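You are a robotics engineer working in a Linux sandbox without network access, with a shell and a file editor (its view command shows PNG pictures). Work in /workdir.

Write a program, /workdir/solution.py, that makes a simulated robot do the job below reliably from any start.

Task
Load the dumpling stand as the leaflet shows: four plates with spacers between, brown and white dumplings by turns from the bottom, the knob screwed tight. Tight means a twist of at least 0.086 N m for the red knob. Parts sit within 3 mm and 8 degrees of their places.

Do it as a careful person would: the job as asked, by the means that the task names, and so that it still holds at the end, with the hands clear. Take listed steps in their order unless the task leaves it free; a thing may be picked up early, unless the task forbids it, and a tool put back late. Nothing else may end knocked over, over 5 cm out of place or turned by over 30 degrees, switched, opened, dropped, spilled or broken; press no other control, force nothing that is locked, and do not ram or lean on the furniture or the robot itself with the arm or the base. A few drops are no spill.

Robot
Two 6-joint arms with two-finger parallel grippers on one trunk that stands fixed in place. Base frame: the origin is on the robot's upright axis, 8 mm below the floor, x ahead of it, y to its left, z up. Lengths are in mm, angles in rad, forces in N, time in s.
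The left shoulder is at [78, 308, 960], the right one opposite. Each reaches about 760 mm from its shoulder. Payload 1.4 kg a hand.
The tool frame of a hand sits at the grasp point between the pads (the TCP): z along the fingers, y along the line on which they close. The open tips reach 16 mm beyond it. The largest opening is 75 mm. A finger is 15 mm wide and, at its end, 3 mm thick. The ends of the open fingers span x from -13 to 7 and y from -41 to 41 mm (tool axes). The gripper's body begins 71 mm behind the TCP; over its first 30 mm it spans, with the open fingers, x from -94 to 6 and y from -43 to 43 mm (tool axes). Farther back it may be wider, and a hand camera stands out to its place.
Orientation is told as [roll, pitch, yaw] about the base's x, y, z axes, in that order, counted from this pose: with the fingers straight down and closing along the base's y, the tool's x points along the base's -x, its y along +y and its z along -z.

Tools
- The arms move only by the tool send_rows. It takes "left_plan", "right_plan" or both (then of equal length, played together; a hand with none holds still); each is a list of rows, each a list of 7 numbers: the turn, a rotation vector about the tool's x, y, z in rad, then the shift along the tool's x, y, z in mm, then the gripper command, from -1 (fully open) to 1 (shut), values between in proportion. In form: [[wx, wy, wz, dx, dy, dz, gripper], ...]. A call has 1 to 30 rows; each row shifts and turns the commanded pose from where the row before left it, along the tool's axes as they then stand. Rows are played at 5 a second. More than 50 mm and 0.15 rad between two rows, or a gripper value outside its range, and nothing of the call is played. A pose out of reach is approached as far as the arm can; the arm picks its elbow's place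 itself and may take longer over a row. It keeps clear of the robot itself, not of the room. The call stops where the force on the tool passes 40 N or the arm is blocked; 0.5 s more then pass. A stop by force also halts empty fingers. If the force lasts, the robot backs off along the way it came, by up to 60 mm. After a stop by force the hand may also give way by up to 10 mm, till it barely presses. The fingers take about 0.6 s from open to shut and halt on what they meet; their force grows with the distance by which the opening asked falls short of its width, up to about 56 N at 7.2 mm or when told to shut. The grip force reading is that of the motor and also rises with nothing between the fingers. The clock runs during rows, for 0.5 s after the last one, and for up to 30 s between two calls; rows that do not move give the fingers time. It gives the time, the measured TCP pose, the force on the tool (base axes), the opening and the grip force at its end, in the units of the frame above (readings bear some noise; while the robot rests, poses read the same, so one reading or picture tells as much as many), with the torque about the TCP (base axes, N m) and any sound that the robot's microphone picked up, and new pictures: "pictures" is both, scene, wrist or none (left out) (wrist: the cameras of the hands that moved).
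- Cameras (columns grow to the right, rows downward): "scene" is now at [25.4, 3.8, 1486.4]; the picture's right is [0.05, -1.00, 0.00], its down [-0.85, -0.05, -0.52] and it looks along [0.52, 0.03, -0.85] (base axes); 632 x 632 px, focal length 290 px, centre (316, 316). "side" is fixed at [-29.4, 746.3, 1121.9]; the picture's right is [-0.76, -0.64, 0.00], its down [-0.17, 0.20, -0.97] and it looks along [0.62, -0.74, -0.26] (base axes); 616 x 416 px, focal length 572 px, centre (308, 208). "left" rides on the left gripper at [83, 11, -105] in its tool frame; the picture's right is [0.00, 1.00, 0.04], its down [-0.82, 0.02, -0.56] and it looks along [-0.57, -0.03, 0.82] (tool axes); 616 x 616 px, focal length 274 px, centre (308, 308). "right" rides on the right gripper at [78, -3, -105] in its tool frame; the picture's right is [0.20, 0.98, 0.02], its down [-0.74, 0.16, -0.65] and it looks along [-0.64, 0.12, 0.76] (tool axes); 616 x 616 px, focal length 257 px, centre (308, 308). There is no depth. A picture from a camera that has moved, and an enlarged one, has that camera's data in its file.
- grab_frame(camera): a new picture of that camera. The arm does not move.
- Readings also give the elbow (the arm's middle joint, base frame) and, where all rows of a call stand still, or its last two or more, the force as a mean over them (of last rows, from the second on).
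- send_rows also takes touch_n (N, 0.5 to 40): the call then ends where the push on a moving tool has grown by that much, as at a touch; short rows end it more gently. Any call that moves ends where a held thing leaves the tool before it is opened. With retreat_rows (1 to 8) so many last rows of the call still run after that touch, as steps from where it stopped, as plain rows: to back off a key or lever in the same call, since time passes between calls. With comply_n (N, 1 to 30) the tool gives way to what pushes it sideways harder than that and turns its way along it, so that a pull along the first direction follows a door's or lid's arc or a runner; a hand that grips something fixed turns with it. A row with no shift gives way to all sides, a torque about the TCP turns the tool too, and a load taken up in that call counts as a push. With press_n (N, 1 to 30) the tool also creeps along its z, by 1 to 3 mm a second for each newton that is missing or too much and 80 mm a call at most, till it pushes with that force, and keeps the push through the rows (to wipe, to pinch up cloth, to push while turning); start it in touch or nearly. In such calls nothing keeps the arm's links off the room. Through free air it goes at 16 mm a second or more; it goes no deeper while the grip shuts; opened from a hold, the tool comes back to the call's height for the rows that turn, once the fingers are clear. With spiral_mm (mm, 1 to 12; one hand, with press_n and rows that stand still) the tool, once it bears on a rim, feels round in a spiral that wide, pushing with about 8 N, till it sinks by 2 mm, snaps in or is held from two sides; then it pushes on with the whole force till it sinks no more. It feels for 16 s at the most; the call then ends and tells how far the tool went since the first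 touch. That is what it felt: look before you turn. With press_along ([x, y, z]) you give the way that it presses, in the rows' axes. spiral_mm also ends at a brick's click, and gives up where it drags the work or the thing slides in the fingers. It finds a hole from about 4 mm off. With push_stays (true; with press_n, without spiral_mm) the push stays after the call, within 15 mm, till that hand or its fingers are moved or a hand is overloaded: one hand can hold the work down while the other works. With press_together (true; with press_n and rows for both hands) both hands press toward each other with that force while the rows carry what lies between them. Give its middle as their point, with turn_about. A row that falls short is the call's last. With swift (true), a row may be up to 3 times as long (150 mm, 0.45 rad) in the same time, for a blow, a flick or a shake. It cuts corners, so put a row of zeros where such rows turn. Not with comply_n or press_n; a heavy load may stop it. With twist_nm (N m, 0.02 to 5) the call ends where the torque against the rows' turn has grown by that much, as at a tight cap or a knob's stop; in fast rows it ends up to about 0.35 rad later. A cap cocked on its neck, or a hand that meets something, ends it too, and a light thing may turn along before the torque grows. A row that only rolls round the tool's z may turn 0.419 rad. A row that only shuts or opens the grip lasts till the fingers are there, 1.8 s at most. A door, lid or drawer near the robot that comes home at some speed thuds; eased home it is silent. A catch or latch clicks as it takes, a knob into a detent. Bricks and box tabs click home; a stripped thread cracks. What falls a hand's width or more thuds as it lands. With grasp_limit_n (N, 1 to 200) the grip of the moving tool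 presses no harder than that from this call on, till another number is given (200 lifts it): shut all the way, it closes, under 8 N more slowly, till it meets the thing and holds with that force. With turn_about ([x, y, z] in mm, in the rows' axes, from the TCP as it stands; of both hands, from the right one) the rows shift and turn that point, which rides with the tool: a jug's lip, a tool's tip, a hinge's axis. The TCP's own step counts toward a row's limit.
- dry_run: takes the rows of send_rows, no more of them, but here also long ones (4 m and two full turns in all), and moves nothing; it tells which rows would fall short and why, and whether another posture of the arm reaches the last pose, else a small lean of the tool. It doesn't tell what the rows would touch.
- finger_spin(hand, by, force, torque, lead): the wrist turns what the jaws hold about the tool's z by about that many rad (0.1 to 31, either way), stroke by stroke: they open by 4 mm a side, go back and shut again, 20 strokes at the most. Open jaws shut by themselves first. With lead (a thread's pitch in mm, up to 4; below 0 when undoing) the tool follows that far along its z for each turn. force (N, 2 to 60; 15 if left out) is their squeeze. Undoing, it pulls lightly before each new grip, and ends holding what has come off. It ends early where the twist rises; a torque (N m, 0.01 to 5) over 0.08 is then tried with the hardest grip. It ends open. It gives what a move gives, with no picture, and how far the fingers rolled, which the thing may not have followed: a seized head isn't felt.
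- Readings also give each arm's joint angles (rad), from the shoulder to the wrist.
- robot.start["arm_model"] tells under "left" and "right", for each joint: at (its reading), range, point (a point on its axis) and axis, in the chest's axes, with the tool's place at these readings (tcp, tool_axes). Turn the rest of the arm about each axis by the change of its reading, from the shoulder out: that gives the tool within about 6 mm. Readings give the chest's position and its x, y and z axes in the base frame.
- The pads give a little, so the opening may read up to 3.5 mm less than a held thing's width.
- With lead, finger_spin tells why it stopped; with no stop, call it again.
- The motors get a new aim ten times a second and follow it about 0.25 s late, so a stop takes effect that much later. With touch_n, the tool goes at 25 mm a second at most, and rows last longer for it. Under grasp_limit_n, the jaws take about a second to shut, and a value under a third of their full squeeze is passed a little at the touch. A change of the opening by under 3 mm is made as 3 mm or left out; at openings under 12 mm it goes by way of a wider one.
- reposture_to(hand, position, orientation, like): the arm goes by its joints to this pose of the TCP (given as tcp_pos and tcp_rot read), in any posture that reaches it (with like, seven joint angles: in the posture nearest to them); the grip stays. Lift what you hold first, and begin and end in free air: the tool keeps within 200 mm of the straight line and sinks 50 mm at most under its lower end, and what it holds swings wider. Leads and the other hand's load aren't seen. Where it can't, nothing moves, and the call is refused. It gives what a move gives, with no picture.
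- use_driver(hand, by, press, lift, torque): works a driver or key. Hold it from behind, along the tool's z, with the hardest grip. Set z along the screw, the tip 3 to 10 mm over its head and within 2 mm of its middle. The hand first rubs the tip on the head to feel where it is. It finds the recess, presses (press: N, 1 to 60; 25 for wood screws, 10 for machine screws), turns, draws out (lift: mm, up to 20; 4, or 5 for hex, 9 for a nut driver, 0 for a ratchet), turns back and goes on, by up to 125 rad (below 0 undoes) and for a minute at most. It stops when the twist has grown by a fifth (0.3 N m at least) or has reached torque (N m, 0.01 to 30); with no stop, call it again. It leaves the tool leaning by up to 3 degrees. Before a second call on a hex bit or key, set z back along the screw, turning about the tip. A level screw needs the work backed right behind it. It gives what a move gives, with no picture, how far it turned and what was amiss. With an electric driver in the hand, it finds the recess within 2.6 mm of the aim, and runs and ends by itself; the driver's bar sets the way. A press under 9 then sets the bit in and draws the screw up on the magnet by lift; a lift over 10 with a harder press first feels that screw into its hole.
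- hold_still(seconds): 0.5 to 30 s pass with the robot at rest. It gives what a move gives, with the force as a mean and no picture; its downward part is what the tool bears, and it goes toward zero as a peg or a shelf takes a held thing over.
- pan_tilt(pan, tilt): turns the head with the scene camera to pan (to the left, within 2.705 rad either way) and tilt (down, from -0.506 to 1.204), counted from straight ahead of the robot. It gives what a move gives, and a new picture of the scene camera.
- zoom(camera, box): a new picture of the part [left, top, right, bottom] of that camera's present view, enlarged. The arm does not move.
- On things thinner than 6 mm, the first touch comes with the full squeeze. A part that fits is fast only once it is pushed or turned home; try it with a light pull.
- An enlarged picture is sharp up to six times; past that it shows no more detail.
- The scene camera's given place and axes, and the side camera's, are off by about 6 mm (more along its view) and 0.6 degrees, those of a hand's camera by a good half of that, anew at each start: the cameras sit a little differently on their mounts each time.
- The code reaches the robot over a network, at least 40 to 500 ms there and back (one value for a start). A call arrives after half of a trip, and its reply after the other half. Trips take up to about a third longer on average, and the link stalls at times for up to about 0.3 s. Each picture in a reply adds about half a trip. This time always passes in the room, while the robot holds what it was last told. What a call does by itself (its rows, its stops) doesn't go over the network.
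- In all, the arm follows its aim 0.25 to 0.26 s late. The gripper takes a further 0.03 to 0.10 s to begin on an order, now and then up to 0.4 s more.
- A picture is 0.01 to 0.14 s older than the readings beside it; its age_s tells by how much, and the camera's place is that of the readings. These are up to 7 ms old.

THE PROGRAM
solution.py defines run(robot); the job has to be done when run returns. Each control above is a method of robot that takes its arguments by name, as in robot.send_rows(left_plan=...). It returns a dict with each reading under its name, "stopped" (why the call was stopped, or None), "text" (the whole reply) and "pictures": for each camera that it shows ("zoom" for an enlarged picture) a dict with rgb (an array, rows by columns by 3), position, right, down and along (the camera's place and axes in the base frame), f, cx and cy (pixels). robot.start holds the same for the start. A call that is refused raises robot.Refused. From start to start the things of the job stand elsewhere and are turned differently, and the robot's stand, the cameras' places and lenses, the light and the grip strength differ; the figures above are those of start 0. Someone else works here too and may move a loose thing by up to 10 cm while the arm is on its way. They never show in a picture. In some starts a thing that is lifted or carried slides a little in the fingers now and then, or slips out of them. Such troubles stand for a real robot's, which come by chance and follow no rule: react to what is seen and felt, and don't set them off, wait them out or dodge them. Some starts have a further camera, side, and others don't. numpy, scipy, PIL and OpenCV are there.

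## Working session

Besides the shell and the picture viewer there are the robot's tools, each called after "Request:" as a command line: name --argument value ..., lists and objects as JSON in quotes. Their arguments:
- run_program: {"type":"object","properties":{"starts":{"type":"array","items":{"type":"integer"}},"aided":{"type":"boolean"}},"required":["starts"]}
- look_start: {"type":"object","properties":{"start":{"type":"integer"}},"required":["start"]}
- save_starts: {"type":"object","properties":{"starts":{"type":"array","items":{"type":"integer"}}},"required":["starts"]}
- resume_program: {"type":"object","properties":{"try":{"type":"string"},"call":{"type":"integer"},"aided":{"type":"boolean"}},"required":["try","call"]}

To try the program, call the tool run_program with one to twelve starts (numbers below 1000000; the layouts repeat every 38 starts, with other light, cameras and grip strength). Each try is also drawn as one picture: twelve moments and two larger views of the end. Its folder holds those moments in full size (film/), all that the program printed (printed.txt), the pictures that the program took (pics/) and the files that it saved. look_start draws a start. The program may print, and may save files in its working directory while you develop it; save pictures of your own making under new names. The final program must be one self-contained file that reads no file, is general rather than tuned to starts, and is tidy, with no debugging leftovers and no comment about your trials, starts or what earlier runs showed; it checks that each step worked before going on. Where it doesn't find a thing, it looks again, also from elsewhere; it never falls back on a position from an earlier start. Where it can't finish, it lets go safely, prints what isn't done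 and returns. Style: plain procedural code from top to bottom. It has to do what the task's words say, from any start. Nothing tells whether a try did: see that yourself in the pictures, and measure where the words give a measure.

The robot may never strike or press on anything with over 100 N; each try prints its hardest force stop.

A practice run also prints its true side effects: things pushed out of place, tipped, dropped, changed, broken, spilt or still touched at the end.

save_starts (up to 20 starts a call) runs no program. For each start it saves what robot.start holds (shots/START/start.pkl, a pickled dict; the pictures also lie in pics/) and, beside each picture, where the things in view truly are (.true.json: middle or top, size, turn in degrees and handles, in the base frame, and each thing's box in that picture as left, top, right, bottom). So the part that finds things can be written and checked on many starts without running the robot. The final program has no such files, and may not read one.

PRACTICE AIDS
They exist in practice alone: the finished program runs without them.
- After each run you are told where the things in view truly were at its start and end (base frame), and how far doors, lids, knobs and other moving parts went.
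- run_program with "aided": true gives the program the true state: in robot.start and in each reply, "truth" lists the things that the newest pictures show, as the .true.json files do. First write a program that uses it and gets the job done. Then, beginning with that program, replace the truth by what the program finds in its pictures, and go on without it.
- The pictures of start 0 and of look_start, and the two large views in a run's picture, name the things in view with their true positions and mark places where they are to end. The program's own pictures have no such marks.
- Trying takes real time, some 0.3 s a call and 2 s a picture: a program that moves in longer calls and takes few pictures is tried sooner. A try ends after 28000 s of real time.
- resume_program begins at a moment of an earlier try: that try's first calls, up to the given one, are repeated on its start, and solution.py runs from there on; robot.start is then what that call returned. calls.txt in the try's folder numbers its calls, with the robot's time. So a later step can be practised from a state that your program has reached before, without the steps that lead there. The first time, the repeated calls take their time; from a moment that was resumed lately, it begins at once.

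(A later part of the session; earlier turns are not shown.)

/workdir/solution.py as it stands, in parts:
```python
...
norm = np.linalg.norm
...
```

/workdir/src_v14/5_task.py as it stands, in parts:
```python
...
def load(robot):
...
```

View /workdir/runs/074_start260/film.png

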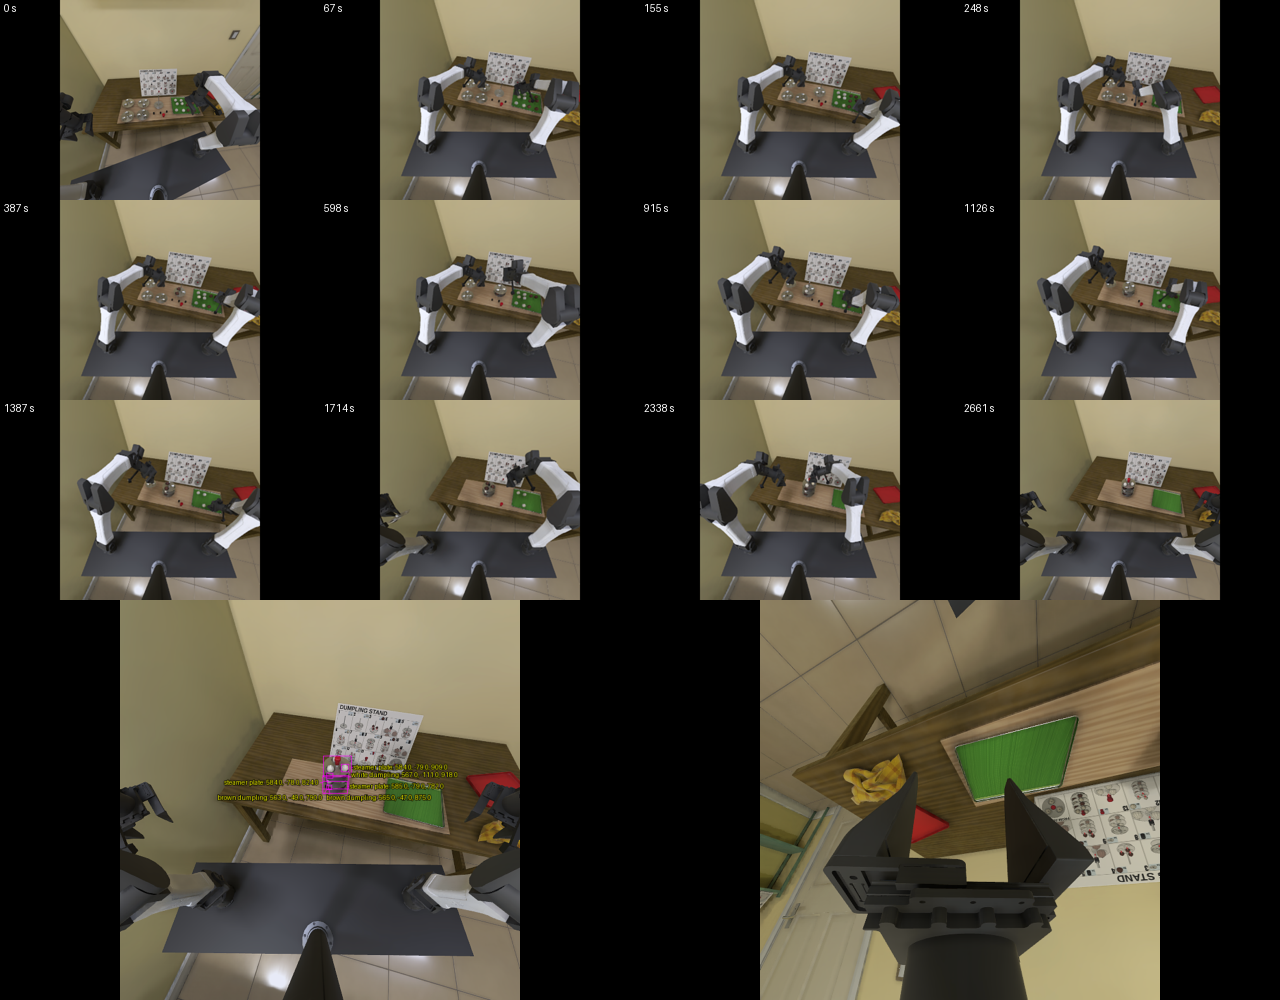

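```bash
cd /workdir && sed -n 888,977p src/5_task.py; grep -n "^def " src/5_task.py | tr '\n' ' '
```

```text
def persist(robot, action):
    """Does a step. After a mishap it frees the hands, looks where everything is, and does it again."""
    for troubles in range(TRIES):
        MODEL['troubles'] = troubles
        trace('step', len(LOADED), *(steps_left()[0] if action is add_part else []))
        try:
            if troubles or any(part['doubts'] > 2 for part in parts(state='loose')):
                recover(robot)
            return action(robot)
        except (RuntimeError, ValueError, robot.Refused) as trouble:
            trace('note', 'TROUBLE', trouble, '' if isinstance(trouble, RuntimeError) else traceback.format_exc())
            reason = str(trouble)
    raise RuntimeError(reason)


def steps_left():
    steps = list(STEPS)
    for part in LOADED:
        steps.remove((part['kind'], part['colour']))
    return steps


def add_part(robot):
    kind, colour = steps_left()[0]
    make_room(robot)
    if kind == 'dumpling':
        part = set_in(robot, kind, colour)
    elif kind == 'knob':
        part = left_on_rod(robot, kind) or set_knob(robot, kind, colour)
        part['twist'] = screw_down(robot, part)
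    else:
        part = left_on_rod(robot, kind) or thread(robot, kind, colour)
    part['state'] = 'placed'
    LOADED.append(part)
    MODEL['vacant'].clear()


def check_top(robot):
    """Looks the loaded stand over, and takes back a top dumpling that has crept off its place and is in reach."""
    plate = tiers()[-1]
    for part in parts(kind='dumpling', state='placed'):
        loosen(part, np.array([1, 1, 0, 0, 0, 0]) * (1.5 if part['on'] is plate else .7))
    inspect(robot)
    for part in load_of(plate):
        trace('note', 'top', nm(part), part['seen'], off_place(part))
        crept = part['seen'] and off_place(part) > 2.1 + .15 * plate['redone']
        if crept and not steps_left() and best_grip([part], [spot(well_point(plate, part['well']))]):
            unload(part, 'loose')


def load(robot):
    while steps_left():
        persist(robot, add_part)
        if not steps_left():
            persist(robot, check_top)
    for part in LOADED:
        trace('note', 'final', nm(part), part['seen'], part['doubts'], off_place(part), lean_of(where(part)) / DEG)
        if part['doubts'] > 2 or off_place(part) > 3:
            print(f"Not sure: a {part['colour']} {part['kind']} may be out of its place.")
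    print(f"The stand is loaded: parts within {max(map(off_place, LOADED)):.1f} mm and "
          f"{max(lean_of(where(part)) for part in LOADED) / DEG:.0f} degrees, "
          f"knob twisted with {parts(kind='knob')[0]['twist']:.2f} N m.")


def withdraw(robot):
    """Puts down what is held and takes the hands clear."""
    free_hands(robot)
    for part in parts(state='held'):
        put_back(robot, part)
    for side in SIDE:
        park(robot, side)


def run(robot):
    build_model(robot.start)
    picture = take_readings(robot.pan_tilt(pan=0, tilt=1))['pictures']['scene']
    attach(CAMERAS['scene'], None, read_camera(picture), [5, 5, 8, .01, .01, .01])
    try:
        persist(robot, survey)
        persist(robot, calibrate)
        load(robot)
    except RuntimeError as trouble:
        undone = ', '.join(f'{colour} {kind}' for kind, colour in steps_left())
        print(f"Stopped, as {trouble}. Not done: {undone or 'the last check'}.")
    try:
        withdraw(robot)
    except (RuntimeError, ValueError, robot.Refused) as trouble:
        print(f'The hands may not be clear: {trouble}.')
5:def park(robot, side): 9:def view(robot, side, point, distance, swing, tilt, other_at=()): 21:def watch(robot, side, other_at=()): 25:def doubt_stand(slack=2): 34:def survey(robot): 70:def find_turn(picture, node, low, high): 82:def find_wells(picture, plate): 92:def calibrate(robot): 122:def heading_of(T): 126:def gripping(part, heading, tilt): 135:def resting(kind, point, heading, lean): 144:def placing(kind, in_hand, point, heading, lean): 149:def ease(around, poses, enough=10): 158:def spot(point, lift=35, lean=0, headings=()): 163:def best_heading(side, part, in_hand, target): 176:def best_grip(choices, targets): 199:def on_stand(part): 203:def room_at(point, newcomer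): 213:def free_places(part): 221:def handy(part, T, target): 230:def stopover(choices, target): 250:def forget(part): 256:def behold(robot, side, part): 266:def squeezes(robot, side, count): 273:def touching(robot, side): 284:def squeezing(robot, side, force): 296:def pinch(robot, side, width): 320:def clamp(robot, side, kind): 332:def pick(robot, part, side, heading, tilt): 378:def rest_on_board(part): 383:def let_go(robot, side, rest=None): 389:def back_off(robot, side): 394:def stand_confirmed(): 399:def sight(robot, side, part, point, width): 411:def set_down(robot, side, part, target): 430:def set_aside(robot, choices, target): 442:def make_room(robot): 466:def unload(part, state): 473:def inspect(robot, slack=2): 492:def fetch(robot, kind, colour, target): 523:def put_back(robot, part): 534:def level(part): 538:def over_rod(part): 542:def stack_height(): 546:def drop_on_rod(part): 554:def left_on_rod(robot, kind): 565:def start_on_rod(robot, side, part, hold): 585:def lower_on_rod(robot, side, part, hold, height): 605:def thread(robot, kind, colour): 620:def well_point(plate, index): 624:def off_place(part): 630:def well_angle(plate, index): 635:def poking(plate, angle, swing, tilt): 642:def plan_sweep(plate, sweep): 655:def turn_plate(robot, plate, index, goal): 693:def take_back(robot, plate, part, empty): 701:def present_well(robot, plate): 723:def lower_into_well(robot, side, part, hold, index): 745:def set_in(robot, kind, colour): 769:def set_knob(robot, kind, colour): 781:def plan_strokes(knob): 796:def turn_knob(robot, side, knob, path, push): 811:def grip_knob(robot, side, knob, heading, tilt): 826:def screw_down(robot, knob): 863:def free_hands(robot): 882:def recover(robot): 890:def persist(robot, action): 905:def steps_left(): 912:def add_part(robot): 927:def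 check_top(robot): 940:def load(robot): 954:def withdraw(robot): 963:def run(robot): 
```

```bash
cd /workdir && cat > /tmp/mm.py <<'E'
import sys,glob,os,numpy as np
from PIL import Image,ImageDraw
run,out,cols,size=sys.argv[1],sys.argv[2],int(sys.argv[3]),int(sys.argv[4]); N=sys.argv[5:]
T=[]
for n in N:
    f=glob.glob(f'/workdir/runs/{run}/pics/{int(n):03d}_*.png')
    if not f: continue
    im=Image.open(f[0]).convert('RGB'); im.thumbnail((size,size)); c=Image.new('RGB',(size,size)); c.paste(im,(0,0))
    ImageDraw.Draw(c).text((3,3),os.path.basename(f[0])[:-4],fill=(255,255,0)); T.append(np.array(c))
while len(T)%cols: T.append(np.zeros_like(T[0]))
Image.fromarray(np.vstack([np.hstack(T[i:i+cols]) for i in range(0,len(T),cols)])).save(out)
E
python3 /tmp/mm.py 074_start232 /tmp/a.png 6 300 1162 1163 1164 1401 1402 1407 1409 1411 1413 1415 1417 1419 1421 1423 1428 1429 1435 1439 1445 1446 1447 1450 1456 1457
python3 - <<'E'
import glob,json,os,numpy as np
fs=sorted(glob.glob('/workdir/runs/074_start260/pics/*_zoom.json'),key=lambda f:int(os.path.basename(f).split('_')[0]))
print(json.load(open(fs[0])))
last=None
for f in fs:
    j=json.load(open(f)); p=np.array(j['position'])
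    if p[2]>1400:
        from PIL import Image
        w,h=Image.open(f[:-4]+'png').size
        d=np.array(j['along'])+(w/2-j['cx'])/j['f']*np.array(j['right'])+(h/2-j['cy'])/j['f']*np.array(j['down'])
        q=p+d*(830-p[2])/d[2]
        print(os.path.basename(f).split('_')[0],np.round(q[:2]).astype(int),end='; ')
E
```

```text
{'position': [26.8, 0.1, 1487.8], 'right': [0.0005, -1.0, 0.0], 'down': [-0.8419, -0.0004, -0.5396], 'along': [0.5396, 0.0003, -0.8419], 'f': 994.3, 'cx': 316.0, 'cy': 268.8, 'age_s': 0.033}
005 [406   0]; 006 [406 208]; 007 [ 406 -205]; 008 [405 402]; 009 [ 406 -401]; 1023 [ 437 -168]; 1057 [653 100]; 1084 [546 -79]; 1085 [402 208]; 1086 [ 403 -201]; 1087 [402 404]; 1088 [ 403 -398]; 1104 [546 -79]; 1105 [402 208]; 1106 [ 403 -201]; 1107 [402 404]; 1108 [ 403 -398]; 1124 [546 -79]; 1125 [402 208]; 1126 [ 403 -201]; 1127 [402 404]; 1128 [ 403 -398]; 1144 [546 -79]; 1145 [402 208]; 1146 [ 403 -201]; 1147 [402 404]; 1148 [ 403 -398]; 1163 [546 -79]; 1164 [402 208]; 1165 [ 403 -201]; 1166 [402 404]; 1167 [ 403 -398]; 1183 [546 -79]; 1184 [402 208]; 1185 [ 403 -201]; 1186 [402 404]; 1187 [ 403 -398]; 
```

View /tmp/a.png

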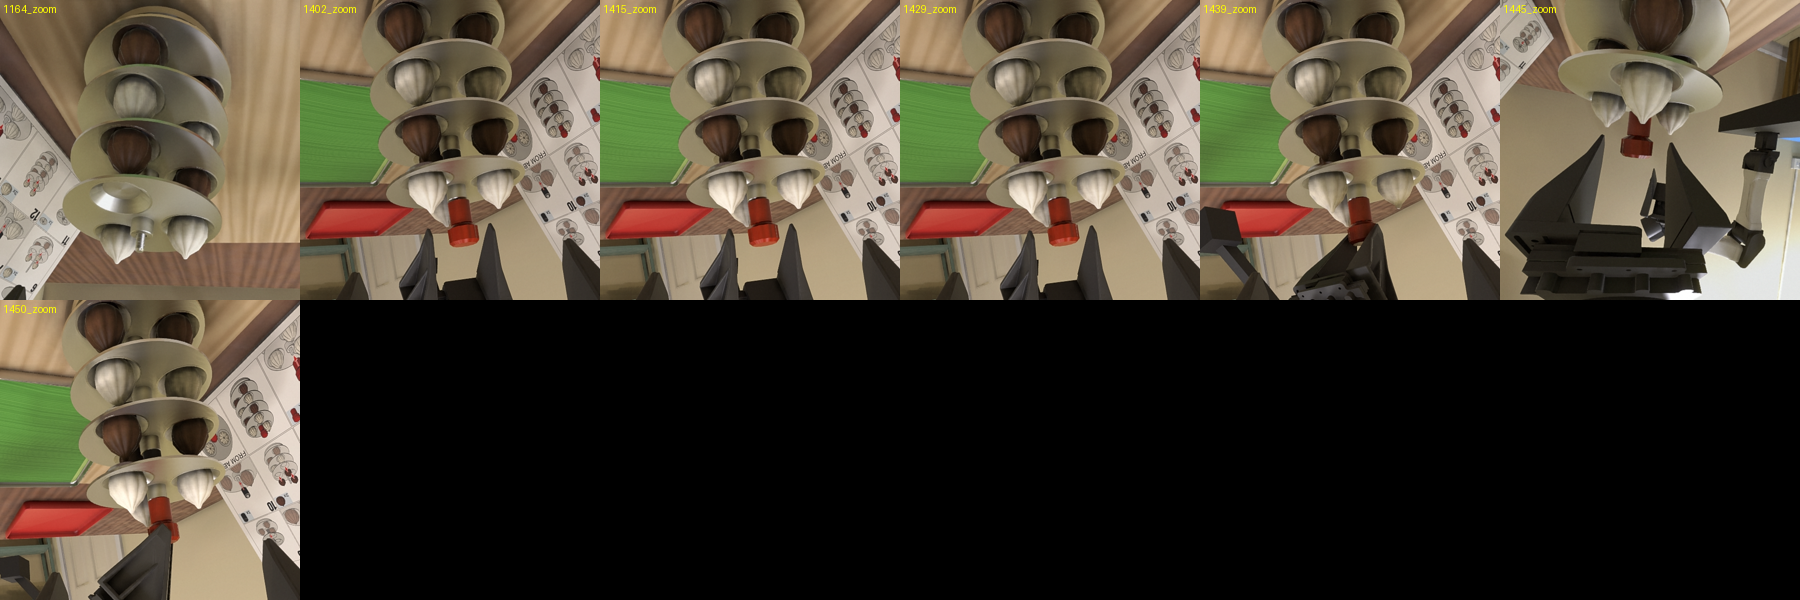

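```bash
cd /workdir && N=$(ls runs/074_start232/pics | grep png | cut -d_ -f1 | sort -n | awk '$1>=1450' | tr '\n' ' '); echo $N; python3 /tmp/mm.py 074_start232 /tmp/a.png 8 240 $(echo $N | cut -d' ' -f1-48); N=$(ls runs/074_start260/pics | grep png | cut -d_ -f1 | sort -n | tr '\n' ' '); echo $N | wc -w; python3 - <<'E'
import glob,numpy as np
from PIL import Image,ImageDraw
T=[]
for f in sorted(glob.glob('/workdir/runs/074_start260/film/*.png')):
    im=Image.open(f).convert('RGB'); w=im.size[0]; im=im.crop((int(w*.35),int(w*.25),int(w*.9),int(w*.62))).resize((450,303),Image.LANCZOS)
    ImageDraw.Draw(im).text((3,3),f.split('/')[-1],fill=(255,255,0)); T.append(np.array(im))
Image.fromarray(np.vstack([np.hstack(T[i:i+4]) for i in (0,4,8)])).save('/tmp/b.png')
E
```

```text
1450 1452 1458 1459 1464 1466 1471 1472 1477 1479 1481 1483 1485 1487 1489 1491 1493 1498 1499 1505 1507 1509 1515 1516 1517 1518 1519 1520 1521 1522 1526 1527 1532 1533 1534 1642 1643 1644 1645 1646 1648 1651 1654 1657 1660 1663 1667 1668 1669 1670 1671 1673 1677 1680 1683 1686 1689 1693 1694 1695 1696 1697 1699 1702 1705 1708 1711 1714 1718 1719 1720 1721 1722 1724 1728 1731 1734 1737 1740 1744 1745 1746 1747 1748 1750 1753 1756 1759 1762 1765 1769 1770 1771 1772 1773 1775 1778 1782 1785 1788 1791 1795 1796 1797 1798 1799 1801 1804 1807 1810 1813 1816
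451
```

View /tmp/a.png

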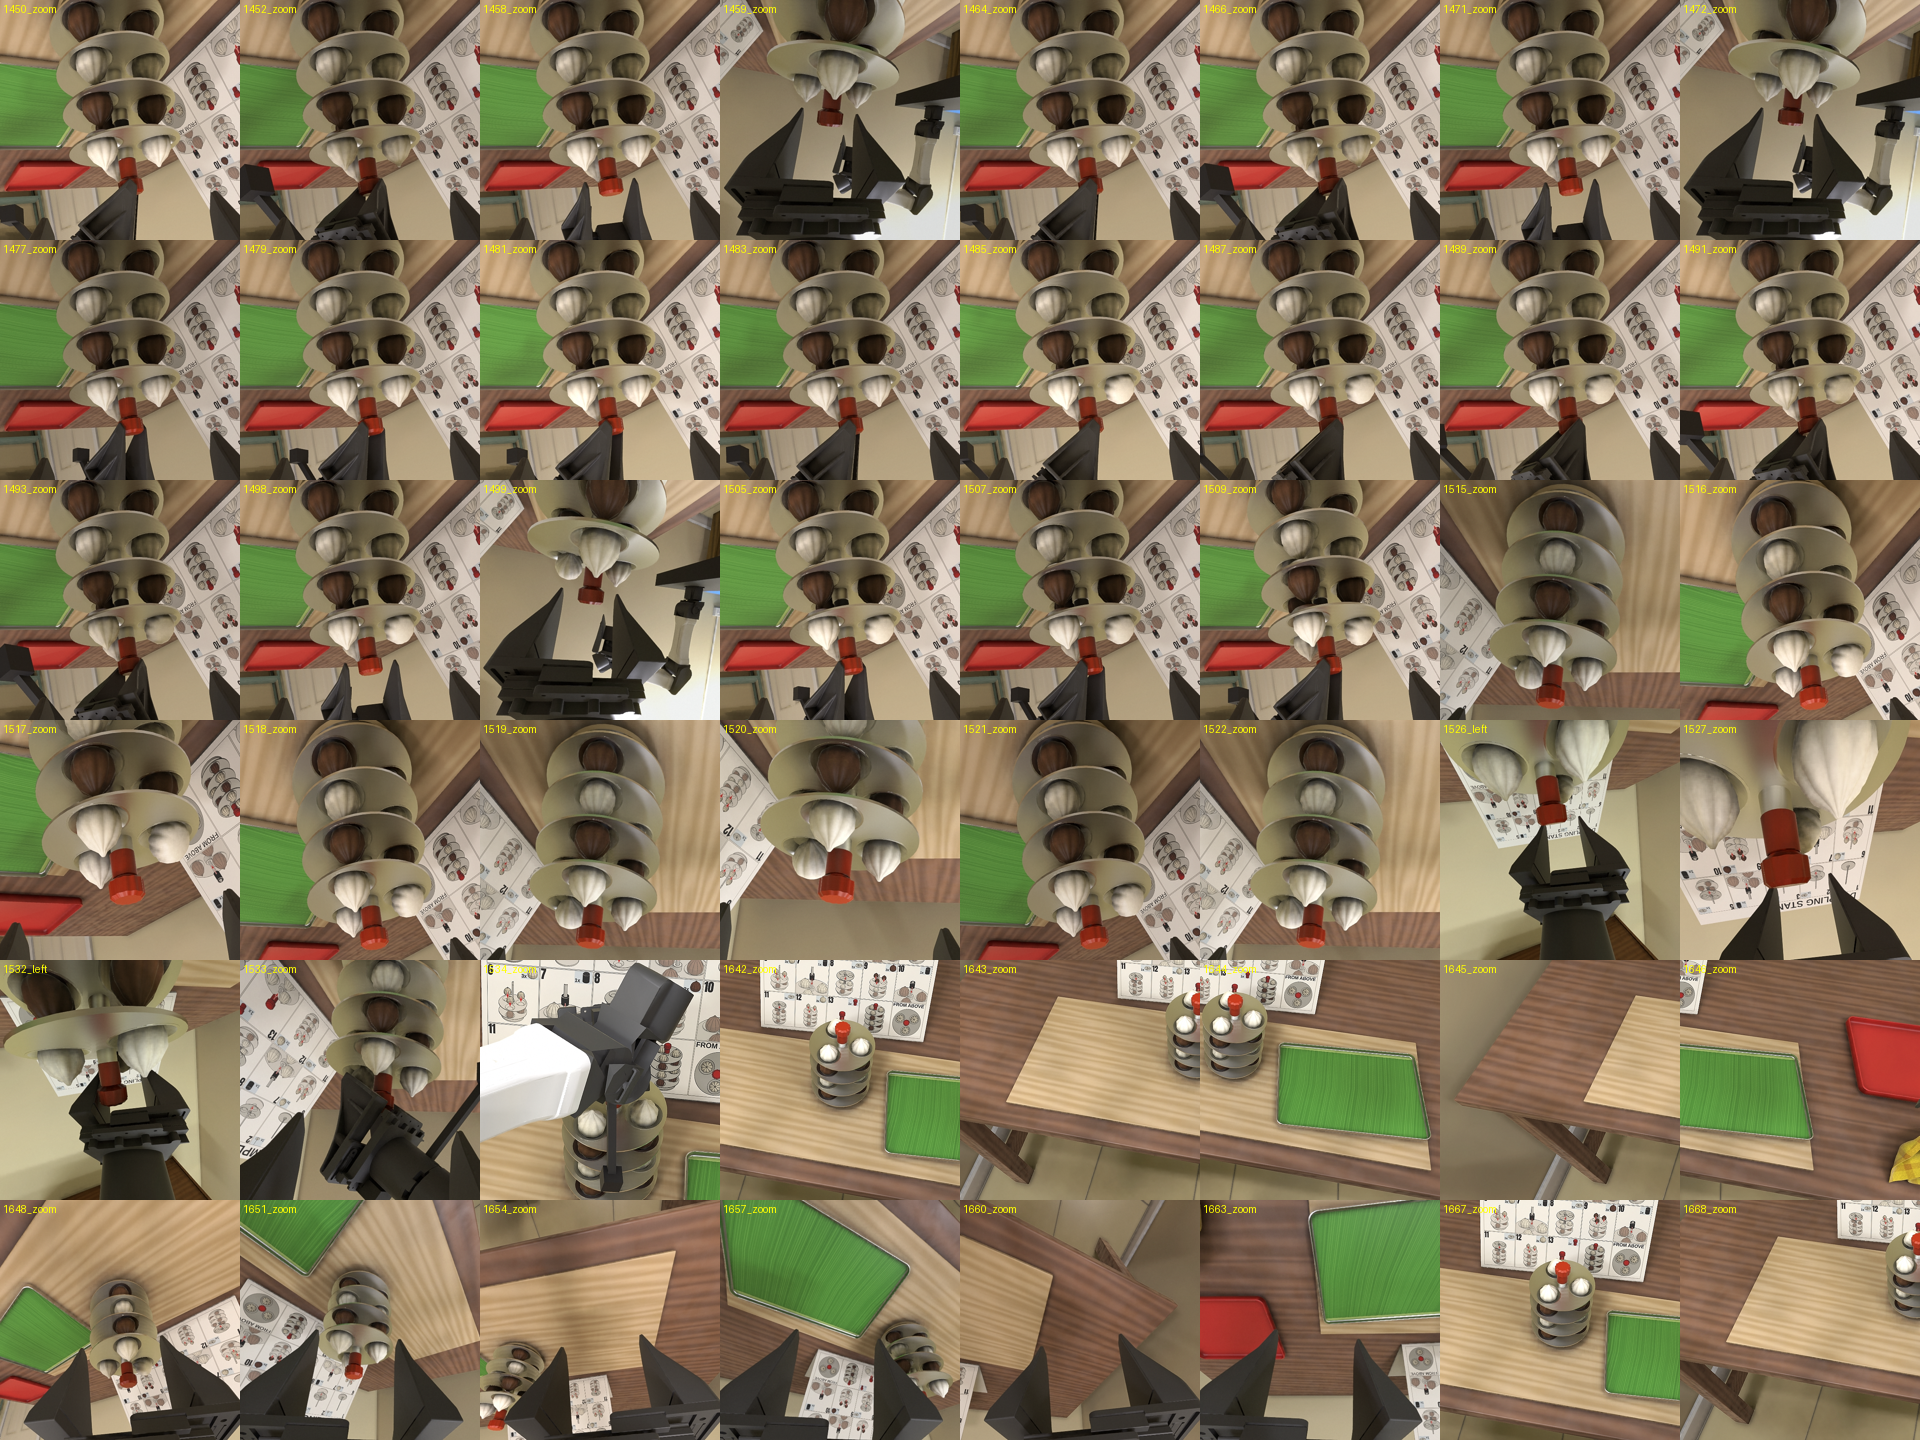

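View /tmp/b.png

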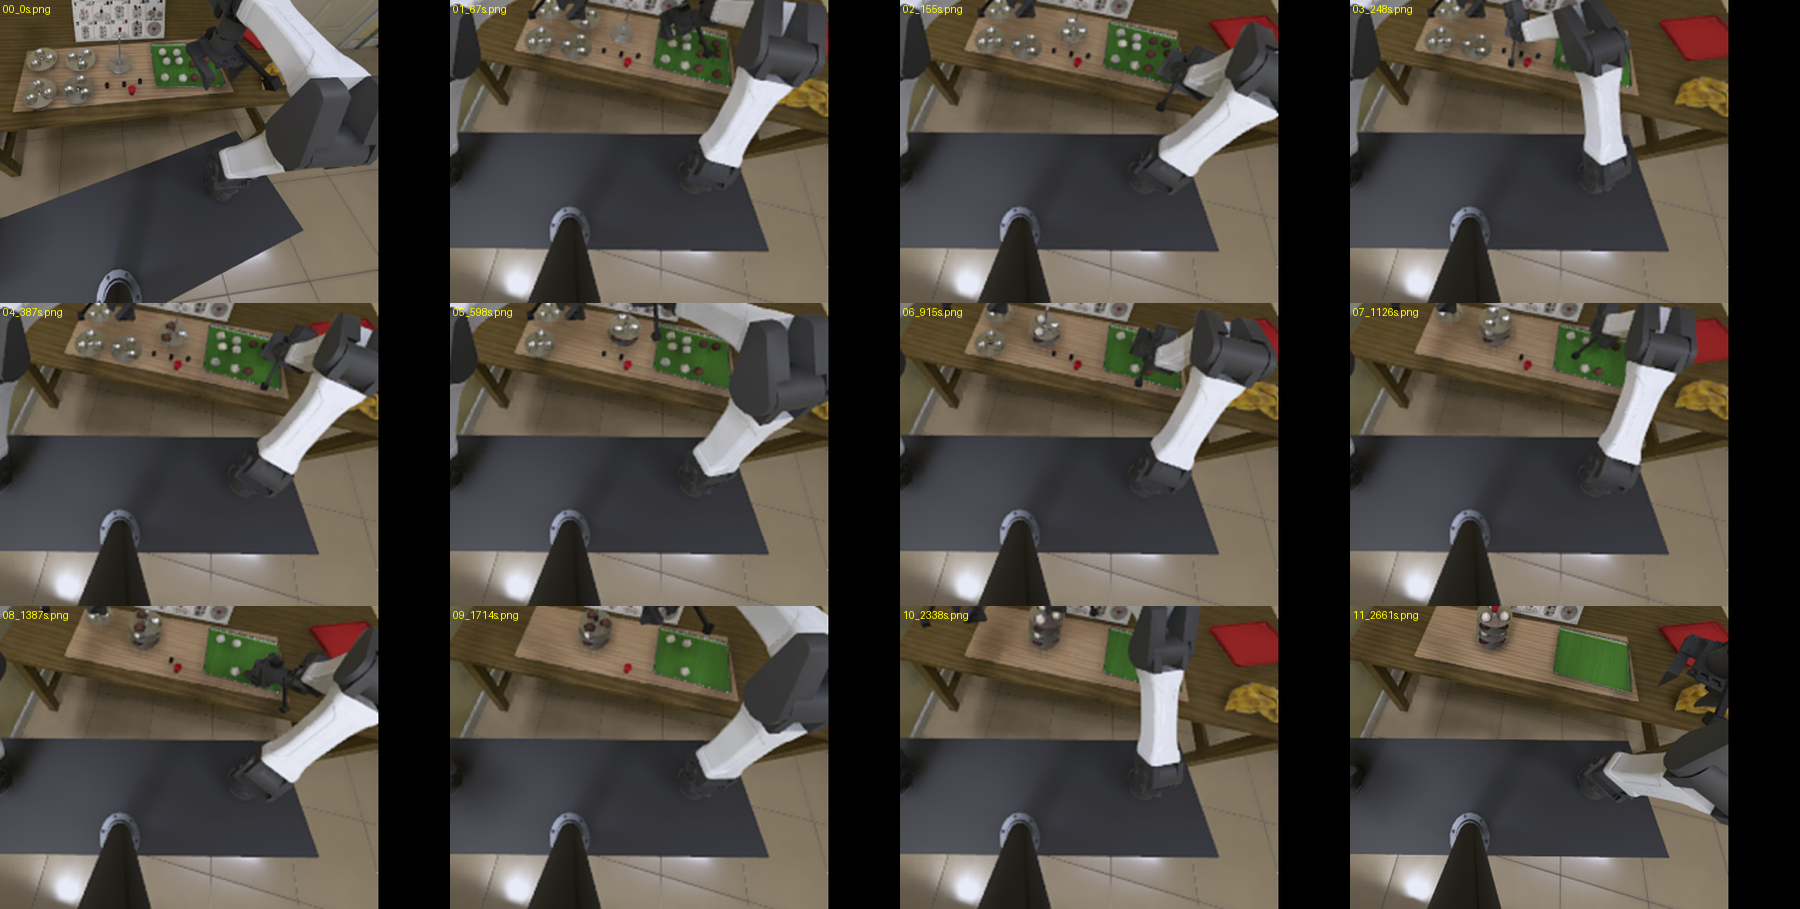

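```bash
cd /workdir; cmp solution.py final_v14.py && echo same; sed -n '199,249p;430,465p;701,768p' src/5_task.py; awk '$2>590 && $2<920 {print $1,$2}' runs/074_start260/calls.txt | sed -n '1p;$p'
```

```text
same
def on_stand(part):
    return bool(norm((middle(part) - on_rod(0))[:2]) < RADIUS['plate'] and middle(part)[2] > on_rod(25)[2])


def room_at(point, newcomer):
    """The distance from a point on the board to the nearest other loose part, less the overhang of a loaded stand."""
    def overhang(part):
        kinds = part['kind'], newcomer['kind']
        return ('stand' in kinds) * (12 if 'plate' in kinds else 23)

    return min([norm(point[:2] - middle(part)[:2]) - RADIUS[part['kind']] - overhang(part)
                for part in parts(state='loose') if part is not newcomer] + [999])


def free_places(part):
    """The places that this part, or one as large, has left free, the nearest first."""
    homes = [apply(where(MODEL['board']), other['home']) for other in PARTS
             if 'home' in other and RADIUS[other['kind']] >= RADIUS[part['kind']]]
    homes = [home for home in homes if room_at(home, part) > .9 * RADIUS[part['kind']]]
    return sorted(homes, key=lambda home: norm(home - middle(part)) + abs(home[0] - 400))


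def handy(part, T, target):
    """Whether the part could be brought to the target if it had that pose."""
    pose = part['pose']
    part['pose'] = inv(where(part['on'])) @ T
    grip = best_grip([part], [target])
    part['pose'] = pose
    return bool(grip)


def stopover(choices, target):
    """A grip that stands a part up at a free place, or else lays it there, to go on to the target. Or None."""
    kind, detours = choices[0]['kind'], []
    for leans, part in itertools.product([[0]] + [[22, -22]] * (kind == 'dumpling'), choices):
        for point in free_places(part):
            grip = best_grip([part], [spot(point, lean=lean) for lean in leans])
            if grip and handy(part, shift(*point), target):
                return grip
    for part in choices * (kind != 'plate'):
        for point, heading in itertools.product(free_places(part)[:6], RNG.permutation(18) * 20 * DEG):
            grip = best_grip([part], [spot(point, 35, 90, [heading]), spot(point, 35, -90, [heading + np.pi])])
            poses = [resting(kind, point, heading + rolled * DEG, 90 * DEG) for rolled in (-15, 0, 15)]
            if grip and all(handy(part, T, target) for T in poses):
                return grip
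            detours += [grip] if grip else []
    return detours[RNG.integers(len(detours))] if detours else None


# ---------------------------------------------------------------- picking and placing

def set_aside(robot, choices, target):
    """Moves one of the parts to where it can be gripped better."""
    grip = stopover(choices, target)
    if not grip:
        for part in choices:
            forget(part)
        raise RuntimeError(f"no {choices[0]['kind']} can be reached")
    pick(robot, *grip[:4])
    set_down(robot, grip[1], grip[0], grip[4])
    survey(robot)


def make_room(robot):
    """Moves the stand, as little as will do, if it is out of an arm's reach or hemmed in."""
    stand = MODEL['stand']

    def fits(point, spare):
        far = max(norm(point[:2] - where(arm['on'])[:2, 3]) for arm in ARMS.values())
        rim = norm(MODEL['tray'][:, :2] - point[:2], axis=1).min(initial=999)
        return (far < 668 - spare and point[0] < stand['home'][0] + 40 - spare
                and room_at(point, stand) > 58 + spare and (rim > 62 or spare <= 0))

    leeway = max(0, 22 - 5 * MODEL['troubles']) if LOADED or parts(state='held') else 0
    if not (fits(on_rod(0), -leeway) or any(map(on_stand, parts(state='loose')))):
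        for part in parts(state='held'):
            put_back(robot, part)
            survey(robot)
        steps = sorted(itertools.product(range(-160, 101, 5), range(-120, 121, 5), [0]), key=norm)
        points = (on_rod(0) + step for spare in (10, 3) for step in steps if fits(on_rod(0) + step, spare))
        grip = best_grip([stand], [spot(point) for point in itertools.islice(points, 1)])
        if grip:
            pick(robot, *grip[:4])
            set_down(robot, grip[1], stand, grip[4])
            inspect(robot, 5)


def present_well(robot, plate):
    """Turns the next well into reach; before the last dumpling, in line with the wells below."""
    empty = {0, 1, 2} - {part['well'] for part in load_of(plate)}
    for _ in range(4):
        in_line = -60 * DEG + wrap(well_angle(tiers()[0], 0) + CREEP + 60 * DEG, 120 * DEG) * (len(tiers()) > 1)
        goal, allowed = np.clip(in_line, -72 * DEG, -48 * DEG), 10 * DEG
        if len(empty) == 1:
            goal = min(in_line + 120 * DEG * (in_line < -45 * DEG), 75 * DEG)
            allowed = (2.5 if len(tiers()) > 1 else 10) * DEG
        index = min(empty, key=lambda i: abs(well_angle(plate, i) - .3 * goal))
        if any(map(on_stand, parts(state='loose') + parts(kind='knob', state='placed'))):
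            break
        for part in load_of(plate):
            if off_place(part) > 2.1 + .3 * plate['redone']:
                trace('note', 'CREPT', off_place(part))
                return take_back(robot, plate, part, index)
        if abs(well_angle(plate, index) - goal) < allowed:
            break
        turn_plate(robot, plate, index, goal)
    return index


def lower_into_well(robot, side, part, hold, index):
    plate = tiers()[-1]

    def goal(height):
        return placing(part['kind'], part['pose'], well_point(plate, index) + [0, 0, height], *hold)

    travel(robot, side, goal(35))
    sight(robot, side, part, well_point(plate, index), 200)
    glide(robot, side, goal(6), 4)
    sight(robot, side, part, well_point(plate, index), 200)
    for allowed in (.7, .8, 1, 1.2):
        settle(robot, side, goal(1.8), .5, .9)
        rest = ease_off(robot, side)
        sight(robot, side, part, well_point(plate, index), 200)
        trace('note', 'hover', (goal(1.8) - where(ARMS[side]))[:3, 3])
        if plate['seen'] and norm((goal(1.8) - where(ARMS[side]))[:3, 3] * [1, 1, .4]) < allowed:
            break
    seat = shift(*(inv(where(plate)) @ where(part))[:2, 3], WELL_FLOOR)
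    attach(part, plate, seat, [1.5, 1.5, .8, .04, .04, .05])['state'] = 'loose'
    let_go(robot, side, rest)


def set_in(robot, kind, colour):
    """Sets a dumpling into a well of the top plate, and anew if it is not in the middle."""
    plate = tiers()[-1]
    index = plate['next'] = plate['next'] if parts(state='held') else present_well(robot, plate)
    for allowed in (1.4, 1.7, 2):
        side, part, hold = fetch(robot, kind, colour, spot(well_point(plate, index)))
        lower_into_well(robot, side, part, hold, index)
        inspect(robot)
        find_axis(snap(robot, side, middle(part), 200), part)
        trace('note', 'placed', part['seen'], off_place(part), part['pose'][2, 3], lean_of(part['pose']) / DEG, 'REDO' * bool(off_place(part) > allowed))
        if not part['seen'] or lean_of(part['pose']) > 6 * DEG:
            break
        if off_place(part) < allowed + .1 * MODEL['troubles']:
            part['well'] = index
            return part
    raise RuntimeError('the dumpling does not sit in the middle of its well')


# ---------------------------------------------------------------- the knob

TIGHT = .086
MOST_TURNS = 12


369 590.2
591 919.8
```

Request:
look_start --start 220

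```text
time_s: 0.0
left_tcp_pos: [264.6, 63.2, 977.0]
left_tcp_rot: [-0.011, 0.002, -0.004]
left_ft_force: [-0.6, -0.2, 0.1]
left_moment: [0.04, 0.02, 0.0]
left_finger_gap: 75.0
left_gripper_force: 0.1
left_joint angles: [0.756, 0.267, 0.0, 1.532, 1.335, 1.562, 0.752]
left_elbow: [125.0, 237.9, 1215.0]
right_tcp_pos: [323.2, -224.6, 976.4]
right_tcp_rot: [0.007, -0.002, 0.002]
right_ft_force: [0.3, 0.1, 0.6]
right_moment: [-0.05, -0.01, 0.03]
right_finger_gap: 75.0
right_gripper_force: 0.1
right_joint angles: [0.236, 0.166, 0.0, 1.66, 1.312, 1.564, 0.236]
right_elbow: [122.1, -285.0, 1220.2]
chest position: [0.1, -0.2, 960.0]
chest axes: [[1.0, 0.0, 0.0], [0.0, 1.0, 0.0], [0.0, 0.0, 1.0]]
head pan, tilt: [0.012, 1.021]
pictures: runs/075_start220/pics/000_scene.png, runs/075_start220/pics/000_right.png, runs/075_start220/pics/000_left.png, runs/075_start220/pics/000_side.png
```

```bash
cd /workdir && N=$(ls runs/074_start260/pics | grep png | cut -d_ -f1 | sort -n | awk '$1+0>=375 && $1+0<=600 {print $1+0}' | tr '\n' ' '); echo $N; python3 /tmp/mm.py 074_start260 /tmp/a.png 10 195 $(echo $N | cut -d' ' -f1-90); python3 - <<'E'
import glob,json,os,numpy as np
from PIL import Image
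fs=sorted(glob.glob('/workdir/runs/074_start260/pics/*_zoom.json'),key=lambda f:int(os.path.basename(f).split('_')[0]))
for f in fs:
    n=int(os.path.basename(f).split('_')[0])
    if not 340<n<620: continue
    j=json.load(open(f)); p=np.array(j['position']); w,h=Image.open(f[:-4]+'png').size
    d=np.array(j['along'])+(w/2-j['cx'])/j['f']*np.array(j['right'])+(h/2-j['cy'])/j['f']*np.array(j['down'])
    q=p+d*(830-p[2])/d[2]
    print(n,*np.round(q[:2]).astype(int),end='; ')
E
```

```text
377 378 384 387 392 394 395 398 399 413 414 417 421 427 430 442 443 447 448 451 491 494 495 497 498 505 506 512 513 514 516 517 521 523 525 528 529 534 535 538 577 580 581 583 584 588 589 594 595 596
341 581 -198; 342 582 -192; 343 523 -271; 360 2356 459; 361 611 -302; 363 1010 -71; 364 773 -914; 377 582 -198; 378 582 -192; 394 958 409; 395 599 -241; 398 781 96; 399 672 -382; 413 582 -197; 414 582 -189; 442 581 -79; 443 576 -77; 448 302 -351; 494 504 -68; 495 533 -8; 497 475 -73; 498 534 -10; 505 471 -71; 506 534 -10; 512 578 -81; 513 574 -78; 514 540 -73; 516 563 -53; 517 532 -129; 521 562 -51; 523 563 -53; 525 563 -53; 528 579 -82; 529 573 -79; 535 353 -350; 580 500 -78; 581 533 -11; 583 452 -89; 584 534 -13; 588 436 -94; 589 534 -13; 594 578 -80; 595 574 -79; 596 540 -72; 602 339 -415; 
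```

View /tmp/a.png

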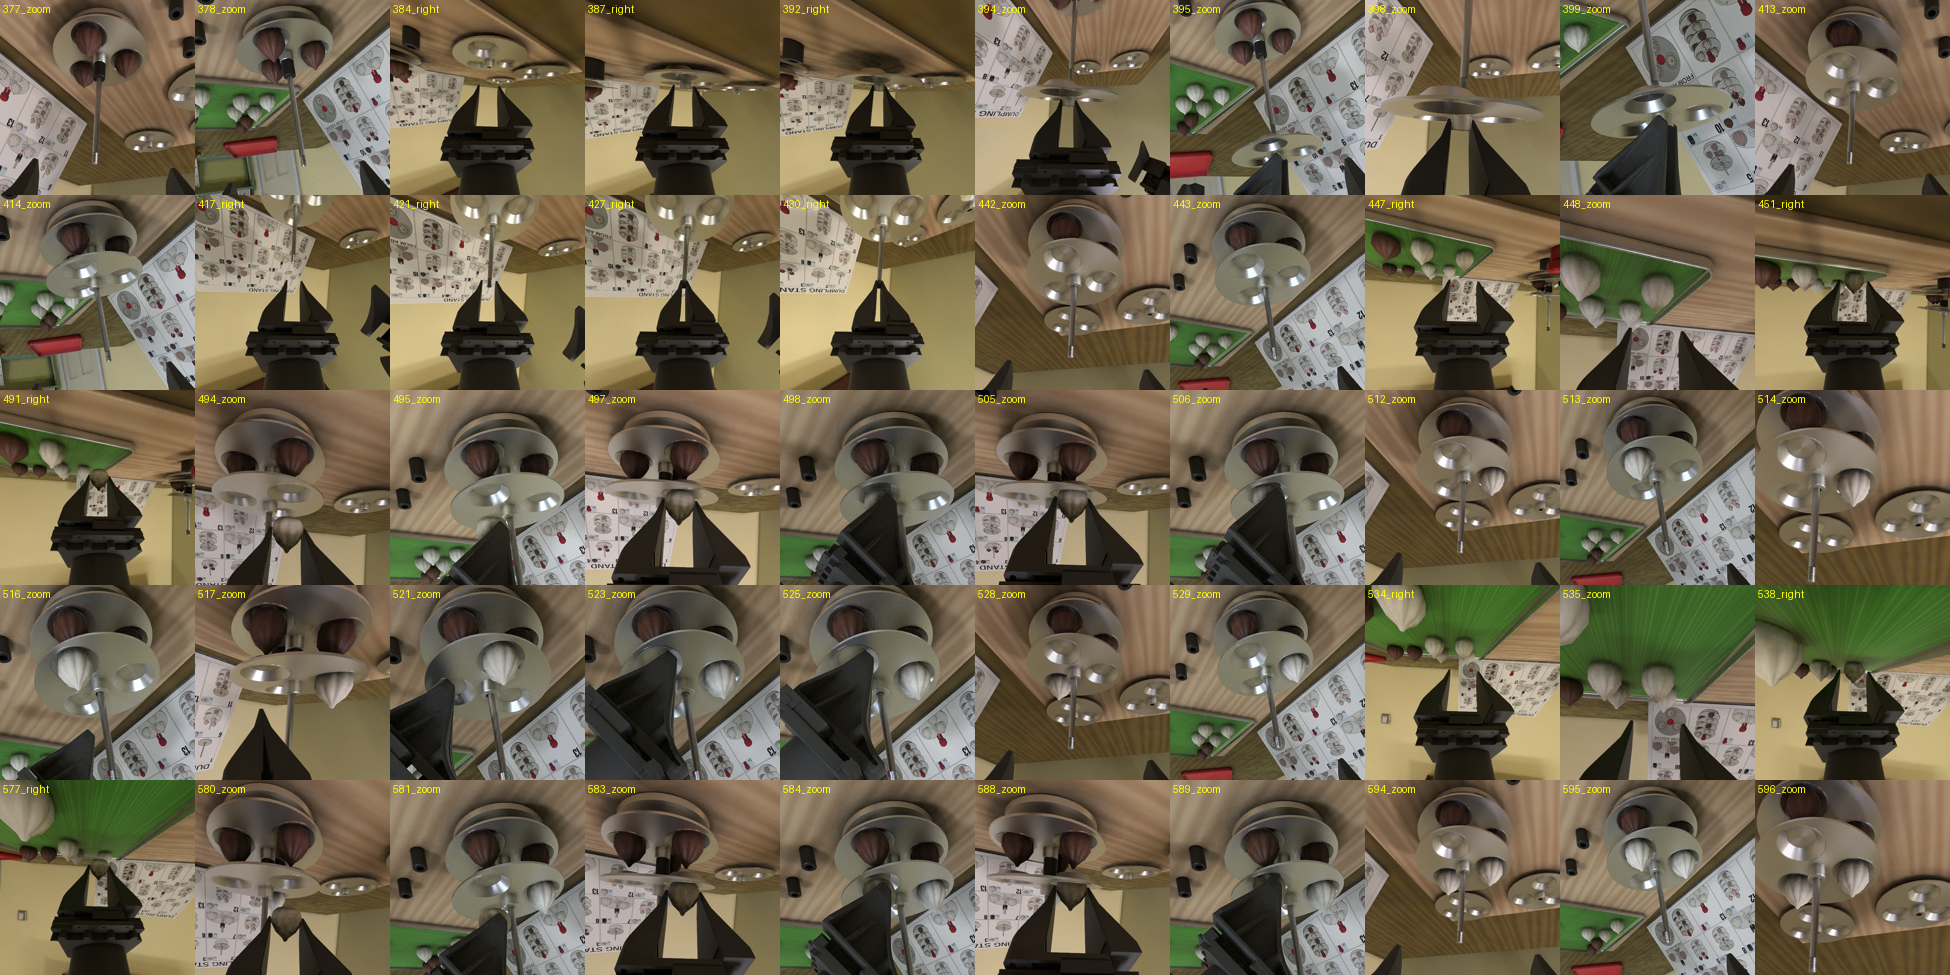

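```bash
cd /workdir && cat > /tmp/chk.py <<'E'
import numpy as np,glob,os
from PIL import Image,ImageDraw
D={228:([(614,-9,829,82),(615,-10,918,-35),(614,-9,873,-38),(614,-9,784,-37)],[(598,26,793),(600,26,882),(652,-15,793),(653,-12,927),(591,-41,927),(653,-15,838),(591,-39,882),(653,-14,882),(591,-40,793)]),
237:([(528,-30,820,-137),(528,-29,909,-14),(528,-30,775,-15)],[(518,-67,784),(500,-3,784),(563,-21,873),(518,-65,918),(564,-21,829),(500,-2,918),(501,-2,873),(566,-20,784),(517,-66,873)]),
241:([(561,-110,912,-22),(562,-109,822,-24),(562,-110,778,-142)],[(547,-146,787),(538,-80,787),(600,-104,787),(536,-80,921),(540,-78,832),(599,-104,921),(539,-78,877),(600,-104,877),(547,-144,877)]),
245:([(443,-34,920,-121),(443,-35,830,-122),(443,-35,875,-3)],[(477,-15,794),(409,-15,794),(441,-74,884),(441,-74,839),(411,-14,839),(442,-73,930),(409,-14,884),(442,-75,794),(478,-17,884)]),
249:([(510,-102,820,-135),(510,-102,906,107),(510,-101,777,106)],[(501,-137,786),(483,-75,786),(484,-75,872),(545,-90,915),(482,-76,915),(502,-137,915),(546,-90,786),(546,-92,872),(501,-137,872)]),
253:([(475,-214,827,-153),(475,-214,782,-31),(474,-214,872,-152)],[(514,-216,791),(514,-215,881),(458,-180,881),(514,-216,836),(455,-247,836),(455,-247,926),(455,-248,791),(456,-179,791),(454,-247,881)]),
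257:([(498,194,817,2),(498,194,903,-116),(498,194,775,-116)],[(465,211,869),(530,213,869),(528,214,783),(500,159,911),(465,212,826),(464,210,911),(465,209,783),(498,158,869),(499,157,783)]),
260:([(585,-79,782,-25),(584,-79,909,94),(584,-78,824,94)],[(565,-47,875),(570,-111,790),(622,-75,790),(567,-111,918),(568,-111,833),(620,-76,918),(622,-76,875),(563,-49,790),(567,-111,875)]),
264:([(588,-70,864,-21),(588,-71,820,-20),(588,-70,909,-139)],[(574,-105,874),(626,-62,785),(563,-41,785),(575,-107,918),(625,-63,918),(564,-42,829),(626,-62,874),(575,-107,785),(564,-40,874)])}
import solution as S
print({k:getattr(S,k) for k in dir(S) if k.startswith(('WELL','PITCH','HEIGHT','RISE'))})
for s,(P,Q) in D.items():
    P=np.array(P,float);Q=np.array(Q,float); pitch=(Q[:,2].max()-Q[:,2].min())/3; c=P[:,:2].mean(0); e=[];r=[]
    for q in Q:
        p=P[np.argmin(abs(P[:,2]+9-q[2]))]; a=np.radians(p[3]+30+120*np.arange(3))
        e.append(np.linalg.norm(c+40*pitch/46.3*np.c_[np.cos(a),np.sin(a)]-q[:2],axis=1).min()); r.append(np.linalg.norm(q[:2]-c)/pitch)
    print(s,'pitch %.1f r/pitch %.3f worst %.1f'%(pitch,np.mean(r),max(e)),'yaw spread',np.ptp((P[:,3]-P[0,3]+60)%120))
T=[]
for s in D:
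    fs=sorted(glob.glob(f'runs/074_start{s}/pics/*.png'),key=lambda f:int(os.path.basename(f).split('_')[0]))[-2:]
    for f in fs:
        im=Image.open(f).convert('RGB').resize((320,320)).rotate(180); ImageDraw.Draw(im).text((3,3),str(s),fill=(255,255,0)); T.append(np.array(im))
Image.fromarray(np.vstack([np.hstack(T[i:i+6]) for i in (0,6,12)])).save('/tmp/a.png')
E
PYTHONPATH=. python3 /tmp/chk.py; cmp solution.py runs/074_start228/solution.py && echo "solution.py is the tested one"; grep -n -i -E "#.*(trial|start [0-9]|run |debug|todo)|truth|open\(|np\.save|imwrite|trace\(" solution.py; head -5 solution.py
```

```text
solution.py is the tested one
633:    if np.trace(G @ MODEL['cov'] @ G.T) > .045 ** 2:
"""Loads the dumpling stand: plate, three dumplings and spacer, tier by tier, then screws the knob on.

Cameras, arms and parts are nodes of one model with a common covariance. Every picture refines it by
fitting the parts' outlines, which also calibrates the arms. Lengths are in mm, angles in rad.
"""Traceback (most recent call last):
  File "/tmp/chk.py", line 12, in <module>
    import solution as S
  File "/workdir/solution.py", line 9, in <module>
    import cv2
ModuleNotFoundError: No module named 'cv2'
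```

View /tmp/a.png

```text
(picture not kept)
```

```bash
cd /workdir && grep -n -E "^(WELL|PITCH|HEIGHT|RISE|SPAN|SEAT|LENGTH)" solution.py; sed -n '/^def stack_height/,/^$/p;/^def well_point/,/^$/p' solution.py; sed -i '/import solution/d;/getattr(S,k)/d' /tmp/chk.py && python3 /tmp/chk.py; for s in 228 232 237 241 245 249 253 257 260 264; do python3 - $s <<'E'
import glob,json,os,sys
s=sys.argv[1]
n=[int(os.path.basename(f).split('_')[0]) for f in glob.glob(f'/workdir/runs/074_start{s}/pics/*_zoom.json') if json.load(open(f))['position'][2]>1400]
n=set(n); print(s,'surveys at',[k for k in sorted(n) if k-1 not in n and k+1 in n and k+2 in n])
E
done
```

```text
152:HEIGHT = {'stand': ROD_TOP, 'plate': 24, 'spacer': 22, 'knob': 42.2, 'dumpling': 36.6}
156:WELLS = [turn(2, k * 120 * DEG) @ shift(WELL_RING, 0, 0) for k in range(3)]
def stack_height():
    return COLLAR_TOP + sum(HEIGHT[part['kind']] for part in LOADED if part['kind'] in ('plate', 'spacer'))

def well_point(plate, index):
    return apply(sized(where(plate)) @ WELLS[index], [0, 0, WELL_FLOOR])

228 pitch 44.7 r/pitch 0.865 worst 1.2 yaw spread 3.0
237 pitch 44.7 r/pitch 0.852 worst 2.6 yaw spread 3.0
241 pitch 44.7 r/pitch 0.861 worst 2.0 yaw spread 2.0
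245 pitch 45.3 r/pitch 0.865 worst 1.4 yaw spread 2.0
249 pitch 43.0 r/pitch 0.864 worst 1.5 yaw spread 2.0
253 pitch 45.0 r/pitch 0.866 worst 1.6 yaw spread 2.0
257 pitch 42.7 r/pitch 0.859 worst 1.9 yaw spread 2.0
260 pitch 42.7 r/pitch 0.859 worst 1.7 yaw spread 1.0
264 pitch 44.3 r/pitch 0.865 worst 2.3 yaw spread 2.0
228 surveys at [5, 416]
232 surveys at [5, 1642, 1667, 1693, 1718, 1744, 1769, 1795]
237 surveys at [5, 962, 1440]
241 surveys at [5]
245 surveys at [5]
249 surveys at [5, 700]
253 surveys at [5, 208, 474, 1234, 1273, 1632]
257 surveys at [5, 1413]
260 surveys at [5, 1084, 1104, 1124, 1144, 1163, 1183]
264 surveys at [5, 246, 480]
```

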